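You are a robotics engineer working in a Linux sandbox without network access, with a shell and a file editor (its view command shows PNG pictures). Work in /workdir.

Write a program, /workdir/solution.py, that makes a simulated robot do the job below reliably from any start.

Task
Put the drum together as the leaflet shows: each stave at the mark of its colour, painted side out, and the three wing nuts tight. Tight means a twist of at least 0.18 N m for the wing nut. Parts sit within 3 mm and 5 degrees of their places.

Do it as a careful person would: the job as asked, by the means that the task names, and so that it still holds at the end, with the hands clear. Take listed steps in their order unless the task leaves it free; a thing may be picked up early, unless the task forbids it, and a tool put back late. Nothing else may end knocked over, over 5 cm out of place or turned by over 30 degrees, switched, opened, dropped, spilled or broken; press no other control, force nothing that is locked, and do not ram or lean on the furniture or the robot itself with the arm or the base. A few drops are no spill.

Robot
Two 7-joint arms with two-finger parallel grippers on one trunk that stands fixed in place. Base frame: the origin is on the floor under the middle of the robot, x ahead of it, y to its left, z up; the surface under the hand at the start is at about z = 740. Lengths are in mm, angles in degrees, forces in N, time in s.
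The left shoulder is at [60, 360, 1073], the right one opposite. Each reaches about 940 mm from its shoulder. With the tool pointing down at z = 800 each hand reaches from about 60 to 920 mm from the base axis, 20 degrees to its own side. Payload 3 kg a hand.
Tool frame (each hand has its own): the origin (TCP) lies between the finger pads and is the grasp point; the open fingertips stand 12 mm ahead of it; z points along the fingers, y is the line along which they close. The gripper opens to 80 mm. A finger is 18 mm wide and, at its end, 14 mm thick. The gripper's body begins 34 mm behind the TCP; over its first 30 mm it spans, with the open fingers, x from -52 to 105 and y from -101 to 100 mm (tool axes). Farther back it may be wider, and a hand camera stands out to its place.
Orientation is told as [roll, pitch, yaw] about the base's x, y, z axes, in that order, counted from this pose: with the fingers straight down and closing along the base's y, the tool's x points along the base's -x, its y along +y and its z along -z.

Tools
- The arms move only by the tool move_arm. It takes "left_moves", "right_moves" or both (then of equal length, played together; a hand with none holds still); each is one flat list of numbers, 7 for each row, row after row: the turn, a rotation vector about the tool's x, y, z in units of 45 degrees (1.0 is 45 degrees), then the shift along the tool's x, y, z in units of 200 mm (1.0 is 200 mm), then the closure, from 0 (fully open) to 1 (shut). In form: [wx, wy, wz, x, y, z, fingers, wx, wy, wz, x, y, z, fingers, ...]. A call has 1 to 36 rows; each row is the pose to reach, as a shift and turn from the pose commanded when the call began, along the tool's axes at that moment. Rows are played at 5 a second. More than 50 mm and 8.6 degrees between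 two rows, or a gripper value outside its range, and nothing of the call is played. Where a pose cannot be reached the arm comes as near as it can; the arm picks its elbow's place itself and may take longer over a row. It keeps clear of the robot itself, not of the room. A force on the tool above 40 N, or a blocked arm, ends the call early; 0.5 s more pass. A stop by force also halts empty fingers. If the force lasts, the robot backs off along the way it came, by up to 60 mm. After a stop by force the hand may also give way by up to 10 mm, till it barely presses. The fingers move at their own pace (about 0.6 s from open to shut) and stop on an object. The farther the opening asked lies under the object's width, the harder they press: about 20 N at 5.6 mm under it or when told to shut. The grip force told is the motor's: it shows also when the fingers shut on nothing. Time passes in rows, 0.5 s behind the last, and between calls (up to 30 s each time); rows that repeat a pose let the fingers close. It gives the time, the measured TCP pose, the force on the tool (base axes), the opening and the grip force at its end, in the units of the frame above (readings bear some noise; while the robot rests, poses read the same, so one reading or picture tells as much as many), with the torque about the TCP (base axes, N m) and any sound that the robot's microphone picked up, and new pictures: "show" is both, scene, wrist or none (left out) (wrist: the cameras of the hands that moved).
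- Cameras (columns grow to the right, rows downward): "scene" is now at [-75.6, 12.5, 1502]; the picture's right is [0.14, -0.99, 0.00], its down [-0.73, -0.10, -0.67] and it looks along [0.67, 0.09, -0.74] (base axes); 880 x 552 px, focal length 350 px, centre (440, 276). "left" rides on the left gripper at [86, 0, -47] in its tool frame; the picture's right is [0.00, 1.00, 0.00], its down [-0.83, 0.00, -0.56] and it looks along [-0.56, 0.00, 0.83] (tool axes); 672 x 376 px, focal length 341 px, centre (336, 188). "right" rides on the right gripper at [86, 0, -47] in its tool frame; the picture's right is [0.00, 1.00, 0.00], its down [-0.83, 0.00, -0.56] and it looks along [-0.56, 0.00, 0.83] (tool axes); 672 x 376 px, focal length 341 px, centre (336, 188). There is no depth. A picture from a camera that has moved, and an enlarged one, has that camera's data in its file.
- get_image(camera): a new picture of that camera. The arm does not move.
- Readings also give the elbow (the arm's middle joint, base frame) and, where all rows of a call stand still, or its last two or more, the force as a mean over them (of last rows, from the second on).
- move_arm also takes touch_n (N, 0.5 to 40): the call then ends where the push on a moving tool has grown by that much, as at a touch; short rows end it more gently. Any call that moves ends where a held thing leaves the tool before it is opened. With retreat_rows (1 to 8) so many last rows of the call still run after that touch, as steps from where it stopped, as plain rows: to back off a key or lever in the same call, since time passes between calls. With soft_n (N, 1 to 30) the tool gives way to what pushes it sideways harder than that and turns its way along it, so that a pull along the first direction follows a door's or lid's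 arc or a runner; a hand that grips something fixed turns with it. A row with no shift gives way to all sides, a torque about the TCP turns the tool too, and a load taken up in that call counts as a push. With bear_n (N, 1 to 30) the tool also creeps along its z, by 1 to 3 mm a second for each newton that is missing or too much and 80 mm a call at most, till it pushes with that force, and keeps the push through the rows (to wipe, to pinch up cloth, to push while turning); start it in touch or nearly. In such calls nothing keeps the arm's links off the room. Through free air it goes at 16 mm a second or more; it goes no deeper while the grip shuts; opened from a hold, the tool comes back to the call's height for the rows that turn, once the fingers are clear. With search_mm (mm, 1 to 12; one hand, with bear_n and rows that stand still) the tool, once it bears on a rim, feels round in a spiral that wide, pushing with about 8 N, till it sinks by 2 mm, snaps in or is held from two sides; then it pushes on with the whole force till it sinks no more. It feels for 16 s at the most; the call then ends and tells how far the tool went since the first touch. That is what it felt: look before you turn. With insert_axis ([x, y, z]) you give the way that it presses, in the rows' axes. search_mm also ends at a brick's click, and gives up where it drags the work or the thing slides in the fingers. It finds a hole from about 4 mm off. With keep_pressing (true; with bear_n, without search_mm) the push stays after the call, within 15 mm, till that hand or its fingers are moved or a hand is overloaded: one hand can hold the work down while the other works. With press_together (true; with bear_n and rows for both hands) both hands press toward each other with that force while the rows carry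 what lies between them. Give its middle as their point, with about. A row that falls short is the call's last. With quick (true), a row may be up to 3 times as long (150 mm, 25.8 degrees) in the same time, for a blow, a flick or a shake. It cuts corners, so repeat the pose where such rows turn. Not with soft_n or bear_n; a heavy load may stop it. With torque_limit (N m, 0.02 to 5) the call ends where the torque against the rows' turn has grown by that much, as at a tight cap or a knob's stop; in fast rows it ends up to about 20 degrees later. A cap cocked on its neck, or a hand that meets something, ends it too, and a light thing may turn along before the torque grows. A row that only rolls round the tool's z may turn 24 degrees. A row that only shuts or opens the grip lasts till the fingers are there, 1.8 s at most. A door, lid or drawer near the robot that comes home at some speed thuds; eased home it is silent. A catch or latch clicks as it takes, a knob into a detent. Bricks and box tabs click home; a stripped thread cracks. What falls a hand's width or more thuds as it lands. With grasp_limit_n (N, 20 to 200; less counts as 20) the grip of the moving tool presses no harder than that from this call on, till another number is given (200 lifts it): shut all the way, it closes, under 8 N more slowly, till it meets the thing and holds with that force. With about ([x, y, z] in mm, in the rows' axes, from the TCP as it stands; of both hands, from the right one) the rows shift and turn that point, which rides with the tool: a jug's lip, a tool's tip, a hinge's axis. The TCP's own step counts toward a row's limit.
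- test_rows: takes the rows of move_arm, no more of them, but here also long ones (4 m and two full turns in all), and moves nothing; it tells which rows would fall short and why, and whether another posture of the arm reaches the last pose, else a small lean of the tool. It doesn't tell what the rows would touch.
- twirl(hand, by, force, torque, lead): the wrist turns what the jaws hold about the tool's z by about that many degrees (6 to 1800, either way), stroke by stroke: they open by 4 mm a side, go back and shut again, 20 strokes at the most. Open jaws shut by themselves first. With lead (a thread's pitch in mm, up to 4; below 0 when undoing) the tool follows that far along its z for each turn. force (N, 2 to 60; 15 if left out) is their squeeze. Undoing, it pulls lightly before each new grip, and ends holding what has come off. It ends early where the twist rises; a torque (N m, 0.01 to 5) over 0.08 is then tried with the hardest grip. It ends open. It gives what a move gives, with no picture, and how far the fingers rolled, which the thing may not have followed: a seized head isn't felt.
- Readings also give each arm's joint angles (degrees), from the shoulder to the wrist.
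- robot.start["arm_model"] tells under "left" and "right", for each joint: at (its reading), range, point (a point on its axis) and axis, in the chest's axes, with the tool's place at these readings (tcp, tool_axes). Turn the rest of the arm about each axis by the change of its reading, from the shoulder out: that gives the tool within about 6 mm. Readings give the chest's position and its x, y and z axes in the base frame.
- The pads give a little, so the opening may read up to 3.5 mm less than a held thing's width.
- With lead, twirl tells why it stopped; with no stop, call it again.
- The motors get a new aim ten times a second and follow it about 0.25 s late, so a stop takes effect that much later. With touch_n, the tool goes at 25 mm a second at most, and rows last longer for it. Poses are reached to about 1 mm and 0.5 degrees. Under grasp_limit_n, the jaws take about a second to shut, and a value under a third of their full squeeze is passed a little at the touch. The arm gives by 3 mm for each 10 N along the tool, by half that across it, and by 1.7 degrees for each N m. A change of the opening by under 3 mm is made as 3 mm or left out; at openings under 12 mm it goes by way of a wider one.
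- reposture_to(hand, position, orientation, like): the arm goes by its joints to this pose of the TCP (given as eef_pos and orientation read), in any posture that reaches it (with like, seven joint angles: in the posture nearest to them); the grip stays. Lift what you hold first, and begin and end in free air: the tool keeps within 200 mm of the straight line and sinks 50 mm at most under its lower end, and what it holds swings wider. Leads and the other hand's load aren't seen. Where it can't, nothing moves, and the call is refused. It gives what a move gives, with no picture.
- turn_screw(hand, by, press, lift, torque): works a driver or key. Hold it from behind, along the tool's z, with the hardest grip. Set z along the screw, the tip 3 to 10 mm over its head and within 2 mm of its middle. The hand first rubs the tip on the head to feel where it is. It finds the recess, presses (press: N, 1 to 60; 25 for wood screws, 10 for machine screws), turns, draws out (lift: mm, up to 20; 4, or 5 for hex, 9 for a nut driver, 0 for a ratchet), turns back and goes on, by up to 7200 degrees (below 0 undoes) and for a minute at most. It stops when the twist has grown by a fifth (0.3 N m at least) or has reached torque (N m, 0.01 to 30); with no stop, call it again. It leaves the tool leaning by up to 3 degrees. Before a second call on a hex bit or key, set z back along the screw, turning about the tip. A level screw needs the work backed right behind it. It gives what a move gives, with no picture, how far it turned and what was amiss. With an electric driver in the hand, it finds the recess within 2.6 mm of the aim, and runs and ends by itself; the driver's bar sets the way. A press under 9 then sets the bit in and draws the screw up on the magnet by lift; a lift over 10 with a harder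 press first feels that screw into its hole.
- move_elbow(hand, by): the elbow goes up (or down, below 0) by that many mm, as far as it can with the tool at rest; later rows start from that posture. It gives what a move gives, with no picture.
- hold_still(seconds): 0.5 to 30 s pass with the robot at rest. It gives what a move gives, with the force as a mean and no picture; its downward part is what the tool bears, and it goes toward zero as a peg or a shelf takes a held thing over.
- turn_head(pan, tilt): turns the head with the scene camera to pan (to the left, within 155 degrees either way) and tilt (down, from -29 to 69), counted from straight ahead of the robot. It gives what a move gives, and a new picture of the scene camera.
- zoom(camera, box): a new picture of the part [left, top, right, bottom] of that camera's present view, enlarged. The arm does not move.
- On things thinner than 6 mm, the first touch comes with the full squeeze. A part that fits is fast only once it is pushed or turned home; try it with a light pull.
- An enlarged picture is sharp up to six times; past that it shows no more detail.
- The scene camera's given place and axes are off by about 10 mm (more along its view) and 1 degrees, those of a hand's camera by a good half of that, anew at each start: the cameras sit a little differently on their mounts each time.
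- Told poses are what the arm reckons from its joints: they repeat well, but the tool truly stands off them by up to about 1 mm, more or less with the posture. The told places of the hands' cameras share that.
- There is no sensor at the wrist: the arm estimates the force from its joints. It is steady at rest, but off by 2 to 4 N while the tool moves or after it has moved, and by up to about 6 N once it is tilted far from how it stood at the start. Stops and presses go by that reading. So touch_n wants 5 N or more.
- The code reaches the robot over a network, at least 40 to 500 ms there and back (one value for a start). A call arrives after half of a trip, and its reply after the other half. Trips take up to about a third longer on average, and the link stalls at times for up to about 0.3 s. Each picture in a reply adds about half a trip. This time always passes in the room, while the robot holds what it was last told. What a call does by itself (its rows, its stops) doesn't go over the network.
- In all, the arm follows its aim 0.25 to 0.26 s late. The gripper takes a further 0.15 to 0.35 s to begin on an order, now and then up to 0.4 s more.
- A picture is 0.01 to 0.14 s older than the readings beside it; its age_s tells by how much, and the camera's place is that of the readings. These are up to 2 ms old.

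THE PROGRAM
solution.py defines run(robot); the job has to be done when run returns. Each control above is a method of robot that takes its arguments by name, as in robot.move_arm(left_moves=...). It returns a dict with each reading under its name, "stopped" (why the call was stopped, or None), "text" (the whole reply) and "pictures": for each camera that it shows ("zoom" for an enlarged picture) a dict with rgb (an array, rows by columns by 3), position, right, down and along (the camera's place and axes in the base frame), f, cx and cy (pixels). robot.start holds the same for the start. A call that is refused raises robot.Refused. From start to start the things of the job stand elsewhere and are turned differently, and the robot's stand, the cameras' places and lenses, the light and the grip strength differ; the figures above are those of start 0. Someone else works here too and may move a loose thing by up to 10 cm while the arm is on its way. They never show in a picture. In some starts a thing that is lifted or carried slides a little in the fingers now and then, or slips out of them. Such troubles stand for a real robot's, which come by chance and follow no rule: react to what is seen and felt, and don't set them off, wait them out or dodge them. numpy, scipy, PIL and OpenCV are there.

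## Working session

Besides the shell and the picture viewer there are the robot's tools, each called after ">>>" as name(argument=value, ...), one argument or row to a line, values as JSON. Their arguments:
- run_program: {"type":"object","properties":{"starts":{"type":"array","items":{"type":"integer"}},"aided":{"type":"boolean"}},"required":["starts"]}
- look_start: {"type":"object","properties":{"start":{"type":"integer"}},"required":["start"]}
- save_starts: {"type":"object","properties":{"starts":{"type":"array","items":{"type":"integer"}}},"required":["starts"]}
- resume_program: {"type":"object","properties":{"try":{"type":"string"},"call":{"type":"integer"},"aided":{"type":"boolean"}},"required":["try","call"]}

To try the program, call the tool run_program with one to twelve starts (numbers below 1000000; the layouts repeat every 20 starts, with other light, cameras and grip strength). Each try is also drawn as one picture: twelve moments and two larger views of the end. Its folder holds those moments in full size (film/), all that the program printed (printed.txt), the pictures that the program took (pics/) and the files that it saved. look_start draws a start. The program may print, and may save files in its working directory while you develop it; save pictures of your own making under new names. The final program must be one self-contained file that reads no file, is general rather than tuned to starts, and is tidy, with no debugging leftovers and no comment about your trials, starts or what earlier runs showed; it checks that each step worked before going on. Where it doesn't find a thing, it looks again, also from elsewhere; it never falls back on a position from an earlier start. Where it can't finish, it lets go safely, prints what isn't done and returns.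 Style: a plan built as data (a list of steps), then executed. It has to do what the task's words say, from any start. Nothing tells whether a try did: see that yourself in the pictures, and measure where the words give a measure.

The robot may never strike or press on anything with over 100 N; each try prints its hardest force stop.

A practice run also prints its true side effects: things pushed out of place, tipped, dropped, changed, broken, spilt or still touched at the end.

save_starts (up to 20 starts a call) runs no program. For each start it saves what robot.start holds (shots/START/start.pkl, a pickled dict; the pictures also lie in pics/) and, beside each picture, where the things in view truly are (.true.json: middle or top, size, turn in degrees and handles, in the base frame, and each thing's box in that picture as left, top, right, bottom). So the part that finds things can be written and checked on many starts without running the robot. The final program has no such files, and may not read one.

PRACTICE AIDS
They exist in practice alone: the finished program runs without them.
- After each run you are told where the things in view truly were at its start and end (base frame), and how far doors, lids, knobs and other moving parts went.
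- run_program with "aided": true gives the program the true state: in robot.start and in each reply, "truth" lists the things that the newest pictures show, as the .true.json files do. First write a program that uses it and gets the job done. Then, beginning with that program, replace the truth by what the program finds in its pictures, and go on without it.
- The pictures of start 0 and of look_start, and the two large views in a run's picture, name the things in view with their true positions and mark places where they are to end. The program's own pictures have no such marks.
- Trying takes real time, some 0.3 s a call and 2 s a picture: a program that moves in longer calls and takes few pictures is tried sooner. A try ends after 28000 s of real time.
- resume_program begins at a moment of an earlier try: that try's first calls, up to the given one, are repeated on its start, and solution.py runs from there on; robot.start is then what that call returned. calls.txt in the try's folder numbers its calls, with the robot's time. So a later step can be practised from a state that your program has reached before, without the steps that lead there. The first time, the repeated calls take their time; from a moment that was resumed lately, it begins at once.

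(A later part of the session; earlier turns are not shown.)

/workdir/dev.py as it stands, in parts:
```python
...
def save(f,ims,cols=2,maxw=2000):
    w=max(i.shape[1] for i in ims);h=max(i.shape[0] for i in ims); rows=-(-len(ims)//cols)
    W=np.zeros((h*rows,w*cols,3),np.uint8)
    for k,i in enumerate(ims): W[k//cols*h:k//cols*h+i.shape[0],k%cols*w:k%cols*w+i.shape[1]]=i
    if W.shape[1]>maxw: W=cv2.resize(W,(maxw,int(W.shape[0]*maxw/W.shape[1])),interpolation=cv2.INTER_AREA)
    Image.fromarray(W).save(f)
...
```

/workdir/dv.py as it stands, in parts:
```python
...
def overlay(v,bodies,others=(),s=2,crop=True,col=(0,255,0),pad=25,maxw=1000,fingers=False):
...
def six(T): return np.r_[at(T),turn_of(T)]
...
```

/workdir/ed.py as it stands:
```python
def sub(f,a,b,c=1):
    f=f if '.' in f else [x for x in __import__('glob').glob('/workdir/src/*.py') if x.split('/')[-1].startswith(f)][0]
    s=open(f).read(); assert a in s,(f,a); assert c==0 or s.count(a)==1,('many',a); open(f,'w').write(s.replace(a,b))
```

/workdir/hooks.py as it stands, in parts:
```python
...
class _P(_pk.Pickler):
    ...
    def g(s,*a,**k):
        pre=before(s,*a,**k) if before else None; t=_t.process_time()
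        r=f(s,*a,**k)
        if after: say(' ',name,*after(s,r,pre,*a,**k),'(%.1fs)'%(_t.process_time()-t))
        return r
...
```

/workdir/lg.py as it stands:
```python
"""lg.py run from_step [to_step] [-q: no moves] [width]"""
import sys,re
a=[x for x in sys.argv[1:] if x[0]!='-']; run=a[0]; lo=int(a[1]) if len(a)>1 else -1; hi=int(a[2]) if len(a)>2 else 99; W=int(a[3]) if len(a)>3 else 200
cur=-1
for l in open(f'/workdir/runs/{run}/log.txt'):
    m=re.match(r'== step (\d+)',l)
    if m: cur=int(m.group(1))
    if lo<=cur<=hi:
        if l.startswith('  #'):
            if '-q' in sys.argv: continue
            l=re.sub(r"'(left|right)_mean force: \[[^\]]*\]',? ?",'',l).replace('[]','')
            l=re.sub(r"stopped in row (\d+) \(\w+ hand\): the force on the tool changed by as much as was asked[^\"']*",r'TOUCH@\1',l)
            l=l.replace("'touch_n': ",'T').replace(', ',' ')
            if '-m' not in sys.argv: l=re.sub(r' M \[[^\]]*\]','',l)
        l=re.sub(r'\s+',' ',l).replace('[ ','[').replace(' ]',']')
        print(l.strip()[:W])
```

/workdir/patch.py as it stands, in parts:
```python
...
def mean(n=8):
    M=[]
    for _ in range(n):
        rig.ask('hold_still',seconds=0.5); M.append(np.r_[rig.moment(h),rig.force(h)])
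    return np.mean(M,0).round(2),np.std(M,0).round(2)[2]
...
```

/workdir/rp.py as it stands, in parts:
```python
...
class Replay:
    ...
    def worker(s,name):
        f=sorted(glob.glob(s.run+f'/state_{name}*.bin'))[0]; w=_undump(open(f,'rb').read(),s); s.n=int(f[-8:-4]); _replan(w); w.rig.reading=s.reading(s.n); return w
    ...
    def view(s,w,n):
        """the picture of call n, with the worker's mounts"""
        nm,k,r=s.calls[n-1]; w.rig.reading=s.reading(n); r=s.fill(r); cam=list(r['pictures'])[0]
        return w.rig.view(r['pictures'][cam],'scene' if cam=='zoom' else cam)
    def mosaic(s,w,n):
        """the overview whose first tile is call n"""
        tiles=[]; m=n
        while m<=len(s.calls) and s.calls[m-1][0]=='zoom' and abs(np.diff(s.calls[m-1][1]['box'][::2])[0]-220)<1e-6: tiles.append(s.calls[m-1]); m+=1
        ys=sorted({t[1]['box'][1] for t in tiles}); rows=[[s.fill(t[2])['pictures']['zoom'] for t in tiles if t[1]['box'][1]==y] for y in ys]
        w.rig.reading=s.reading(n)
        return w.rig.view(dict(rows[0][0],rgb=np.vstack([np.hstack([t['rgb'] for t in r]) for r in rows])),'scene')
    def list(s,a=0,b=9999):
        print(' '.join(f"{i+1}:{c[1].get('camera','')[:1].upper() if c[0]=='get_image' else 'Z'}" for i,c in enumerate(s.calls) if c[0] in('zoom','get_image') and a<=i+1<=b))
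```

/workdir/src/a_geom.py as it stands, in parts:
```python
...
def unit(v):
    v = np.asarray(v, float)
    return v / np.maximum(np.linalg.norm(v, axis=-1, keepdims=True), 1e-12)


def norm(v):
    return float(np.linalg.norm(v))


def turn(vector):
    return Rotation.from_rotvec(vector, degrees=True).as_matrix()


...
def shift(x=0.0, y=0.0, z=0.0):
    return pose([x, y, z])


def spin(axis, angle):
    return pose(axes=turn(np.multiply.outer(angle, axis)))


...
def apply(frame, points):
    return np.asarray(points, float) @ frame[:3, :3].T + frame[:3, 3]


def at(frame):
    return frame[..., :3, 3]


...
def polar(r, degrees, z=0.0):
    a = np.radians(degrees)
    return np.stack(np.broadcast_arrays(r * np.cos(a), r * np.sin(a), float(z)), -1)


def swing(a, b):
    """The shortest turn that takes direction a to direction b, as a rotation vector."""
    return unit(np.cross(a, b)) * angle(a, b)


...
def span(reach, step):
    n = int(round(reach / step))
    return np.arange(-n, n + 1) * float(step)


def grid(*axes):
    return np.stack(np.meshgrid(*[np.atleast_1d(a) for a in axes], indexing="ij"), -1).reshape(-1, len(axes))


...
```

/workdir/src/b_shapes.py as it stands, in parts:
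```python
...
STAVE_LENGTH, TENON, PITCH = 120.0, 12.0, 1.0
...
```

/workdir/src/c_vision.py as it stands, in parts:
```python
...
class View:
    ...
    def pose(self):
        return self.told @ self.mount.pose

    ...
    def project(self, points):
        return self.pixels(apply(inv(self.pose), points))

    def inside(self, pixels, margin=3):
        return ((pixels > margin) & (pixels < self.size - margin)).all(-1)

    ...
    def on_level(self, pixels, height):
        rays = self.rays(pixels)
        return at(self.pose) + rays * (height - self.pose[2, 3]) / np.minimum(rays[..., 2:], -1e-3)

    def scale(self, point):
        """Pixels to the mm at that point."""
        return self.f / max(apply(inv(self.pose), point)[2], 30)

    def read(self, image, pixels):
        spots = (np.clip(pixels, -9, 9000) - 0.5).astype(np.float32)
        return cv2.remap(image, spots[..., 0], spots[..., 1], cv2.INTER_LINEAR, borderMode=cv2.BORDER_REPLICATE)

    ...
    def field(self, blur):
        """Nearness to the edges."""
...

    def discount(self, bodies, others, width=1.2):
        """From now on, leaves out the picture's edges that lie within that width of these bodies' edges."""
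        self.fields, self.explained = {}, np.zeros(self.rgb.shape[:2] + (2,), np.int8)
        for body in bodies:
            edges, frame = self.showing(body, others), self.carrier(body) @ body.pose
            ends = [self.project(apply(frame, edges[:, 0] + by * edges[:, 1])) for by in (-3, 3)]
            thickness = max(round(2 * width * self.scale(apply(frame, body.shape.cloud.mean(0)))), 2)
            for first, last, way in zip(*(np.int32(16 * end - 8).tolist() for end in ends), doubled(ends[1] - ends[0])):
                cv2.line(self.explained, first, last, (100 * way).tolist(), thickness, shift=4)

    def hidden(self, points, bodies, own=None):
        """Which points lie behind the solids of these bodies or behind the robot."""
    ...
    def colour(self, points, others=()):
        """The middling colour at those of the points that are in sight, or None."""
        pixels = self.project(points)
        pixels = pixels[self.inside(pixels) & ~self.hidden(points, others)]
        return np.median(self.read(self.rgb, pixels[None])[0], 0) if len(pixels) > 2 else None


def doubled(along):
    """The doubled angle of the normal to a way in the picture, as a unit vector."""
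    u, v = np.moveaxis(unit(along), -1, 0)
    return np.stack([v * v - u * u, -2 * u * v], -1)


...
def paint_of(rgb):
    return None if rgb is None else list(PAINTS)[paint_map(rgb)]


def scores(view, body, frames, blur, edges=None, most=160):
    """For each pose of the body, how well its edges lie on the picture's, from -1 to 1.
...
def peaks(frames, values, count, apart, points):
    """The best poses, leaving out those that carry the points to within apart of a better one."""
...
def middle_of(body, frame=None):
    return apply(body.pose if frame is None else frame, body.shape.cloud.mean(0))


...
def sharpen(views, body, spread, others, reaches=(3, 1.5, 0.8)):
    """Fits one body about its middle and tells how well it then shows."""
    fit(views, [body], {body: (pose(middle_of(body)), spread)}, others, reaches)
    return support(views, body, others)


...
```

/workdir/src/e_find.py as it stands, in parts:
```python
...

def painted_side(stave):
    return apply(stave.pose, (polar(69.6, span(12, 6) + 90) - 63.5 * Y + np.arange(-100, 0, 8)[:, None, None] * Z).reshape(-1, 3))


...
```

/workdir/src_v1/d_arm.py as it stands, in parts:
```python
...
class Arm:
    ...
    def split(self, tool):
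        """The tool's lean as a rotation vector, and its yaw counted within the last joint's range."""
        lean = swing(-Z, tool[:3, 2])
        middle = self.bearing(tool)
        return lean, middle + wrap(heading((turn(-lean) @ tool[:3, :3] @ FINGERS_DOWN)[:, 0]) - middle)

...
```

```bash
cd /workdir && cat > t6.py <<'EOF'
from rp import *
rows=[]
for s in 0,7:
    R=Replay(f'031_start{s}'); w=R.worker('99'); b=w.bench; n0=R.n; R.list(n0)
    z=[i+1 for i,c in enumerate(R.calls) if c[0]=='zoom' and i+1>n0]; g=[i+1 for i,c in enumerate(R.calls) if c[0]=='get_image' and i+1>n0]
    v=R.mosaic(w,z[0]); print(v.size)
    p=[x for x in b.parts if not x.known][0]; print(p.name,six(p.pose))
    c=v.project(np.array([680,180,800.])).astype(int)
    im=cv2.resize(v.rgb[max(c[1]-220,0):c[1]+220,c[0]-330:c[0]+330],(564,376))
    rows.append(np.hstack([im]+[cv2.resize(R.view(w,k).rgb,(560,376)) for k in g[:2]]))
Image.fromarray(np.vstack(rows)).save('v/a.png')
EOF
python t6.py; for s in 0 7 10; do python lg.py 031_start$s -1 99 150 | grep -B4 -A1 TROUBLE; done
```

```text
168:Z 169:Z 170:Z 171:Z 173:L 175:L 177:L 179:L
[1760 1104]
white stave [ 751.1   170.88 1080.09    0.55    0.15   -2.39]
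54:Z 55:Z 56:Z 57:Z 58:Z 59:Z 61:L 63:L 65:L 67:L
[2640 1104]
red stave [ 620.78   74.68 1039.21    0.17   -0.62   93.2 ]
```

View /workdir/v/a.png

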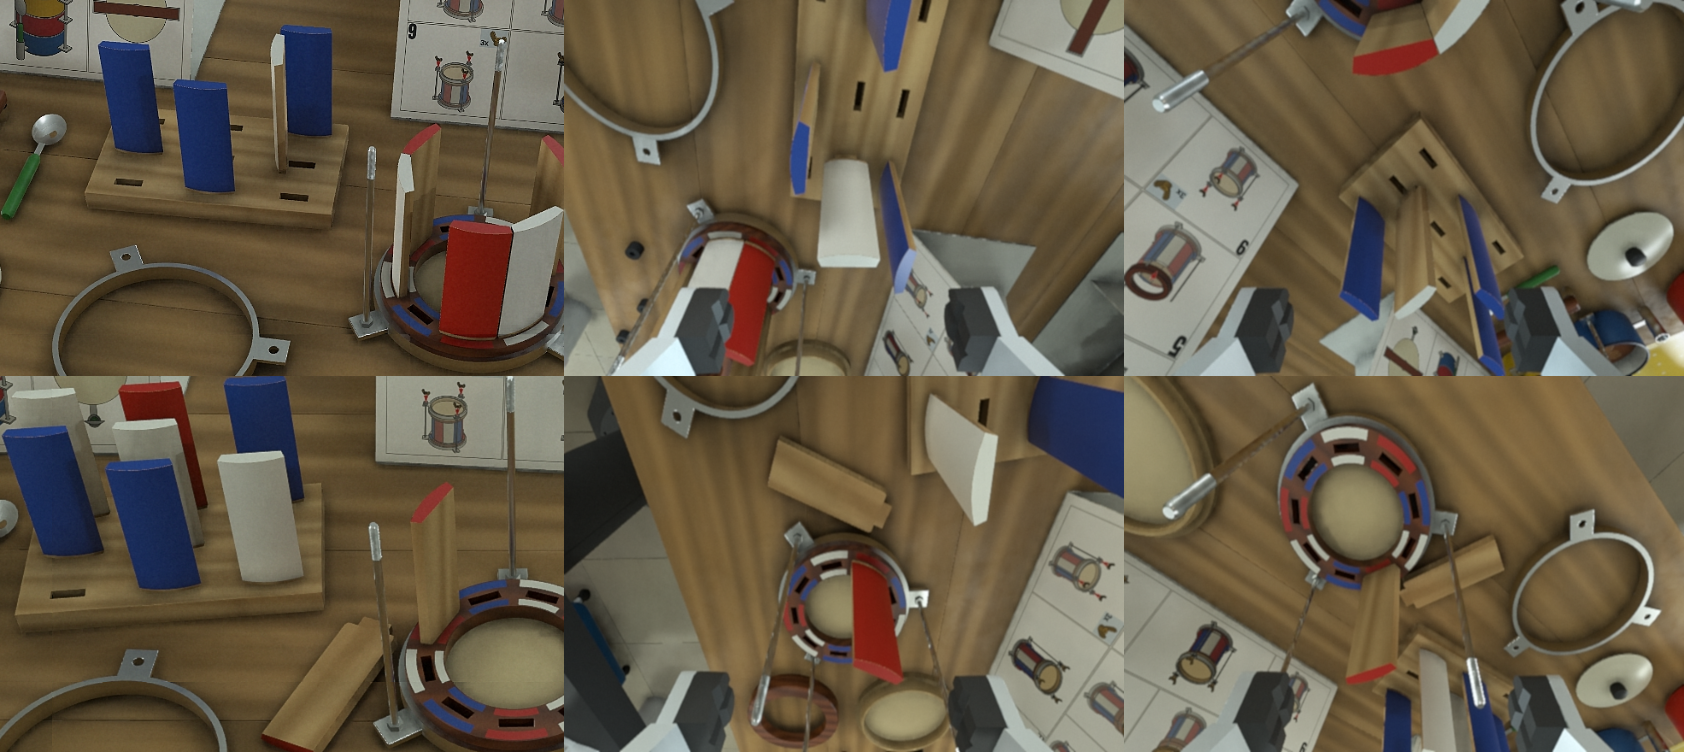

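```bash
cd /workdir && for s in 0 7 10; do grep -B3 TROUBLE runs/031_start$s/log.txt | cut -c1-210; done; python - <<'EOF'
import re,glob
for r in sorted(glob.glob('runs/031_*')):
    last=None
    for l in open(r+'/log.txt'):
        if l.startswith('== step'): last=l.split()[2]; k=0
        if 'first_move' in l:
            k+=1
            if k>1: print(r,last,l[:120].strip())
        m=re.search(r'spot (\D+) ([\d.]+) at .* moved \[(.*?)\] \[(.*?)\]',l)
        if m:
            d=[float(x) for x in m.group(3).split()]
            if max(map(abs,d))>3.5 or float(m.group(2))<.5: print(r,last,l.strip()[:120])
        m=re.search(r'track_held ([\d.]+) (.*) moved \[(.*?)\]',l)
        if m:
            d=[float(x) for x in m.group(3).split()]
            if max(map(abs,d))>2.2 and 'start3' not in r: print(r,last,l.strip()[:120])
EOF
```

```text
  # 164 l 2  t 293.7 [801.4, 336.2, 876.1] [0.1, -0.3, 91.8] F [0.4, 0.9, 0.4] M [-0.16, -0.11, 0.27] w 10.5 19.9 ['left_mean force: [0.35, 0.89, 0.46]', 'right_mean force: [-0.75, 1.24, 1.26]']
  # 165 l 5  t 295.4 [801.1, 335.7, 900.0] [0.1, -0.3, 91.8] F [1.4, 1.3, -0.1] M [-0.03, 0.1, 0.14] w 10.5 20.0 
  # 166 l 26  t 299.7 [751.5, 170.9, 1076.1] [0.4, 0.2, -2.4] F [1.3, 1.3, -0.3] M [-0.21, 0.26, -0.01] w 0.0 14.0 ['heard: thud', 'stopped in row 19 (left hand): the held thing left the tool; the commanded pos
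!! TROUBLE the white stave slipped from the fingers
  # 50 l 2  t 119.6 [751.9, 199.9, 873.8] [-0.1, 11.7, -83.8] F [0.5, -0.7, -1.7] M [0.21, 0.12, -0.09] w 10.4 31.8 ['left_mean force: [0.83, -0.84, -1.58]', 'right_mean force: [-0.31, -0.33, -0.6]']
  # 51 l 5  t 121.5 [751.4, 200.0, 898.4] [-0.2, 11.7, -83.7] F [-0.3, -3.0, -2.0] M [0.42, 0.01, -0.12] w 9.1 30.9 
  # 52 l 17  t 124.7 [620.8, 74.7, 1034.3] [0.3, 12.1, -86.5] F [1.1, -1.5, -0.9] M [0.28, 0.2, -0.15] w 0.0 22.9 ['heard: thud', 'stopped in row 12 (left hand): the held thing left the tool; the commanded pose
!! TROUBLE the red stave slipped from the fingers
  # 28 l 7 {'touch_n': 7.0} t 73.6 [715.9, 449.4, 875.1] [-0.2, 12.0, 74.6] F [2.4, 1.1, 0.7] M [-0.23, 0.3, -0.14] w 25.9 0.1 
  # 29 l 2  t 75.1 [715.8, 449.8, 875.4] [-0.1, 11.6, 74.6] F [1.9, -0.1, 1.0] M [-0.12, 0.16, -0.27] w 10.5 21.2 ['left_mean force: [2.01, 0.33, 0.78]', 'right_mean force: [0.81, -1.84, -0.44]']
  # 30 l 5  t 76.7 [716.3, 449.9, 899.8] [-0.1, 11.7, 74.6] F [-1.7, -1.1, -0.3] M [0.06, -0.11, -0.26] w 0.0 17.0 ['stopped in row 5 (left hand): the held thing left the tool; the commanded pose is now the mea
!! TROUBLE the red stave slipped from the fingers
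runs/031_start7 0 track_held 0.59 [0.61, 0.42] moved [-2.26 -0.14  0.03 -0.17  1.21  0.05] (0.2s)
```

```bash
cd /workdir && python - <<'EOF'
from ed import sub
s=open('src/e_find.py').read()
a=s.index('def painted_side')
s=s[:a]+'''def straight_edges(views, floor, area, count=36):
    """Straight edges in space on which the views agree, as pairs of ends, the surest first."""
    heights = grid(*[floor + np.arange(1, 240, 4.0)] * 2)
    along, found = np.linspace(0.05, 0.95, 10)[:, None], []
    for view in views:
        view.field(1)
        lines = cv2.HoughLinesP(np.uint8(view.fields[0].any(2)), 1, np.pi / 180, 20, minLineLength=28, maxLineGap=5)
        for line in np.reshape([] if lines is None else lines, (-1, 2, 2)) + 0.5:
            ends = np.stack([view.on_level(line[k], heights[:, k:k + 1]) for k in (0, 1)], 1)
            length = np.linalg.norm(ends[:, 1] - ends[:, 0], axis=1)
            keep = (length > 22) & (length < 140) & ((ends[..., :2] > area[0]) & (ends[..., :2] < area[1])).all((1, 2))
            if keep.any():
                points = ends[keep, :1] * (1 - along) + ends[keep, 1:] * along
                agree = [v.agreement(points, 2) for v in views]
                merit = np.min([np.sum(agree, 0) - a for a in agree], 0) * np.sqrt(length[keep])
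                found.append((merit.max(), ends[keep][merit.argmax()]))
    kept = []
    for _, ends in sorted(found, key=lambda f: -f[0]):
        if len(kept) < count and all(np.linalg.norm(np.cross(ends - k[0], unit(k[1] - k[0])), axis=1).max() > 4 for k in kept):
            kept.append(ends)
    return kept


def find_stave(views, stave, floor, others, area):
    """Poses in which a stave may stand, lean or lie, as (support, pose), best first."""
    frames = []
    for first, last in straight_edges(views, floor, area):
        slides = span(max(STAVE_LENGTH - norm(last - first), 0) / 2, 6) + STAVE_LENGTH / 2
        corners = pose([[x, y, z] for x, y in ((-20.9, 5.5), (20.9, 5.5), (-23.4, -1.4), (23.4, -1.4)) for z in slides])
        for way in last - first, first - last:
            frames.append(pose((first + last) / 2, turn(swing(Z, way))) @ spin(Z, span(180, 10)[1:])[:, None] @ corners)
    frames = np.concatenate([np.reshape(f, (-1, 4, 4)) for f in frames] + [stave.pose[None]])
    frames = frames[(frames[:, 2] @ np.c_[stave.shape.cloud[::9], np.ones(len(stave.shape.cloud[::9]))].T).min(1) > floor - 7]
    values = sum(scores(view, stave, frames, 2.5, most=90) for view in views) if len(frames) else np.zeros(1)
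    flips = [shift(z=-60) @ spin(X, a) @ spin(Z, b) @ shift(z=60) for a in (0, 180) for b in (0, 180)]
    found, before = [], stave.pose
    for frame in peaks(frames, values, 6, 20, [[0, 0, -60]]):
        for flip in flips:
            stave.pose = frame @ flip
            quality = sharpen(views, stave, [4, 4, 4, 6, 6, 6], others, (6, 3, 1.5, 0.8))
            found.append((quality * paint_agreement(views, stave, others), stave.pose))
    stave.pose = before
    return sorted(found, key=lambda f: -f[0])


def stave_faces(stave):
    """Points on the stave's outer side, top end, inner side and tenon."""
    depths = np.arange(-100, 0, 8)
    outer = (polar(69.6, span(12, 6) + 90) - 63.5 * Y + depths[:, None, None] * Z).reshape(-1, 3)
    faces = outer, grid(span(15, 3), span(3, 3), 0.5), grid(span(14, 7), -6, depths), grid(span(8, 4), [-3.8, 3.4], [-128, -124])
    return [apply(stave.pose, points) for points in faces]


def paints_seen(views, stave, others):
    """For each of those faces, the paints that the views show on it."""
    return [[paint for view in views if (paint := paint_of(view.colour(points, others + [stave])))] for points in stave_faces(stave)]


def paint_agreement(views, stave, others):
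    """1 where the faces that should be painted are and the others are not, down to a half."""
    agree = [(paint == "wood") == (k > 1) for k, paints in enumerate(paints_seen(views, stave, others)) for paint in paints]
    return 0.5 + 0.5 * np.mean(agree or [0])


def stave_paint(views, stave, others):
    outer, top = paints_seen(views, stave, others)[:2]
    paints = [paint for paint in outer + outer + top if paint != "wood"]
    return max(paints, key=paints.count, default=None)
'''
open('src/e_find.py','w').write(s)
sub('c_','''    def discount(self''','''    def agreement(self, points, blur):
        """How well each row of points, which lie along a straight line, runs along the picture's edges."""
        pixels = self.project(points)
        near = self.read(self.field(blur * self.scale(points[len(points) // 2, 0])), pixels)
        return ((near * doubled(pixels[:, -1:] - pixels[:, :1])).sum(2) * self.inside(pixels)).mean(1)

    def discount(self''')
EOF
cat > t7.py <<'EOF'
from rp import *
import rp,io
rows=[]
for run in sys.argv[1:]:
    R=Replay(run); w=R.worker('99'); b=w.bench; n0=R.n
    z=[i+1 for i,c in enumerate(R.calls) if c[0]=='zoom' and i+1>n0]; g=[i+1 for i,c in enumerate(R.calls) if c[0]=='get_image' and i+1>n0]
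    p=[x for x in b.parts if not x.known][0]; print(p.name,six(p.pose))
    views=[R.mosaic(w,z[0])]+[R.view(w,k) for k in g[:2]]
    t=time.time()
    for v in views: v.discount(b.bodies,b.bodies)
    print('disc',time.time()-t); area=middle_of(p)[:2]+[[-220],[220]]
    L=straight_edges(views,b.floor,area); print(len(L),time.time()-t)
    p.known=True; F=find_stave(views,p,b.floor,b.bodies,area); print(time.time()-t)
    for q,f in F[:6]: print('  ',round(q,2),middle_of(p,f),f[:3,2],f[:3,1])
    p.pose=F[0][1]; print(stave_paint(views,p,b.bodies))
    ims=[overlay(v,[p],b.bodies,maxw=400,pad=40) for v in views]
    rows.append(np.hstack([np.pad(i[:340,:400],((0,340-min(340,i.shape[0])),(0,400-min(400,i.shape[1])),(0,0))) for i in ims]))
Image.fromarray(np.vstack(rows)).save('v/a.png')
EOF
python t7.py 031_start0 031_start7 031_start10
```

```text
white stave [ 751.1   170.88 1080.09    0.55    0.15   -2.39]
disc 0.187910795211792
36 2.4667680263519287
7.386223077774048
   0.37 [940.03  49.12 857.82] [-0.67 -0.08  0.74] [-0.56 -0.59 -0.58]
   0.31 [937.48  47.92 863.22] [-0.69 -0.07  0.72] [0.56 0.58 0.59]
   0.27 [908.     4.15 835.02] [-0.43 -0.85  0.31] [-0.5  -0.06 -0.87]
   0.24 [903.6   -0.41 838.07] [ 0.46  0.83 -0.31] [-0.49 -0.06 -0.87]
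   0.23 [919.59  25.05 825.59] [-0.41 -0.85  0.32] [-0.51 -0.07 -0.86]
   0.22 [902.61   1.33 836.14] [ 0.46  0.81 -0.37] [0.58 0.05 0.81]
white
red stave [ 620.78   74.68 1039.21    0.17   -0.62   93.2 ]
disc 0.21478629112243652
36 2.4037892818450928
7.219925880432129
   0.6 [610.44 139.74 744.87] [-0.91  0.41  0.  ] [-0.02 -0.04 -1.  ]
   0.55 [601.73 143.72 744.78] [ 0.91 -0.41 -0.  ] [-0.02 -0.04 -1.  ]
   0.4 [609.49 138.68 746.83] [-0.91  0.41  0.  ] [-0.01 -0.03  1.  ]
   0.29 [600.78 142.31 747.15] [ 0.91 -0.41  0.01] [-0.01 -0.02  1.  ]
   0.28 [796.77 -94.17 791.42] [-0.56  0.65  0.52] [0.71 0.05 0.7 ]
   0.26 [788.09 -91.39 795.36] [-0.57  0.63  0.52] [-0.67  0.   -0.74]
red
red stave [716.27 449.77 904.37   0.09  -0.01  74.75]
disc 0.19999337196350098
36 2.8938920497894287
8.581746339797974
   0.54 [716.49 447.28 817.06] [-0.02  0.02  1.  ] [-0.97  0.23 -0.02]
   0.38 [913.61 644.15 800.65] [-0.54 -0.02 -0.84] [-0.83  0.19  0.53]
   0.34 [911.19 644.65 789.91] [0.59 0.05 0.81] [-0.79  0.28  0.55]
   0.3 [718.08 447.59 817.03] [-0.02  0.03  1.  ] [ 0.98 -0.21  0.02]
   0.3 [716.27 447.53 826.36] [ 0.01 -0.02 -1.  ] [-0.97  0.22 -0.02]
   0.22 [855.52 574.98 776.56] [-0.05 -1.    0.08] [0.76 0.01 0.65]
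red
```

```bash
cd /workdir && python - <<'EOF'
from ed import sub
sub('e_','''def straight_edges(views, floor, area, count=36):
    """Straight edges in space on which the views agree, as pairs of ends, the surest first."""''','''def straight_edges(views, floor, area, leaflets, count=36):
    """Straight edges in space on which the views agree and that are not print, as pairs of ends, the surest first."""''')
sub('e_','''                found.append((merit.max(), ends[keep][merit.argmax()]))
''','''                best = ends[keep][merit.argmax()]
                if not view.hidden(best + 20 * unit(best - at(view.pose)), leaflets).all():
                    found.append((merit.max(), best))
''')
sub('e_','straight_edges(views, floor, area):','straight_edges(views, floor, area, [b for b in others if b.kind == "leaflet"]):')
EOF
sed -i 's/straight_edges(views,b.floor,area)/straight_edges(views,b.floor,area,b.furniture[1:])/' t7.py; python t7.py 031_start0 031_start7 031_start10
```

```text
white stave [ 751.1   170.88 1080.09    0.55    0.15   -2.39]
disc 0.2201681137084961
36 2.8012452125549316
7.806210279464722
   0.48 [754.75 196.12 827.98] [-0. -0.  1.] [-0.14  0.99  0.  ]
   0.37 [940.03  49.12 857.82] [-0.67 -0.08  0.74] [-0.56 -0.59 -0.58]
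   0.31 [937.48  47.92 863.22] [-0.69 -0.07  0.72] [0.56 0.58 0.59]
   0.27 [754.76 195.44 837.5 ] [ 0.01 -0.   -1.  ] [-0.18  0.98 -0.  ]
   0.26 [917.55 -20.02 847.25] [-0.66  0.08  0.75] [-0.63 -0.6  -0.49]
   0.24 [914.52 -19.03 847.68] [-0.62  0.08  0.78] [0.66 0.58 0.47]
white
red stave [ 620.78   74.68 1039.21    0.17   -0.62   93.2 ]
disc 0.20714926719665527
36 2.6878488063812256
8.040493249893188
   0.6 [610.44 139.74 744.87] [-0.91  0.41  0.  ] [-0.02 -0.04 -1.  ]
   0.55 [601.73 143.72 744.78] [ 0.91 -0.41 -0.  ] [-0.02 -0.04 -1.  ]
   0.4 [609.49 138.68 746.83] [-0.91  0.41  0.  ] [-0.01 -0.03  1.  ]
   0.29 [600.78 142.31 747.15] [ 0.91 -0.41  0.01] [-0.01 -0.02  1.  ]
   0.28 [796.77 -94.17 791.42] [-0.56  0.65  0.52] [0.71 0.05 0.7 ]
   0.26 [788.09 -91.39 795.36] [-0.57  0.63  0.52] [-0.67  0.   -0.74]
red
red stave [716.27 449.77 904.37   0.09  -0.01  74.75]
disc 0.17052173614501953
36 3.0753931999206543
8.90239953994751
   0.54 [716.49 447.28 817.06] [-0.02  0.02  1.  ] [-0.97  0.23 -0.02]
   0.38 [913.61 644.15 800.65] [-0.54 -0.02 -0.84] [-0.83  0.19  0.53]
   0.34 [911.19 644.65 789.91] [0.59 0.05 0.81] [-0.79  0.28  0.55]
   0.3 [718.08 447.59 817.03] [-0.02  0.03  1.  ] [ 0.98 -0.21  0.02]
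   0.3 [716.27 447.53 826.36] [ 0.01 -0.02 -1.  ] [-0.97  0.22 -0.02]
   0.22 [855.52 574.98 776.56] [-0.05 -1.    0.08] [0.76 0.01 0.65]
red
```

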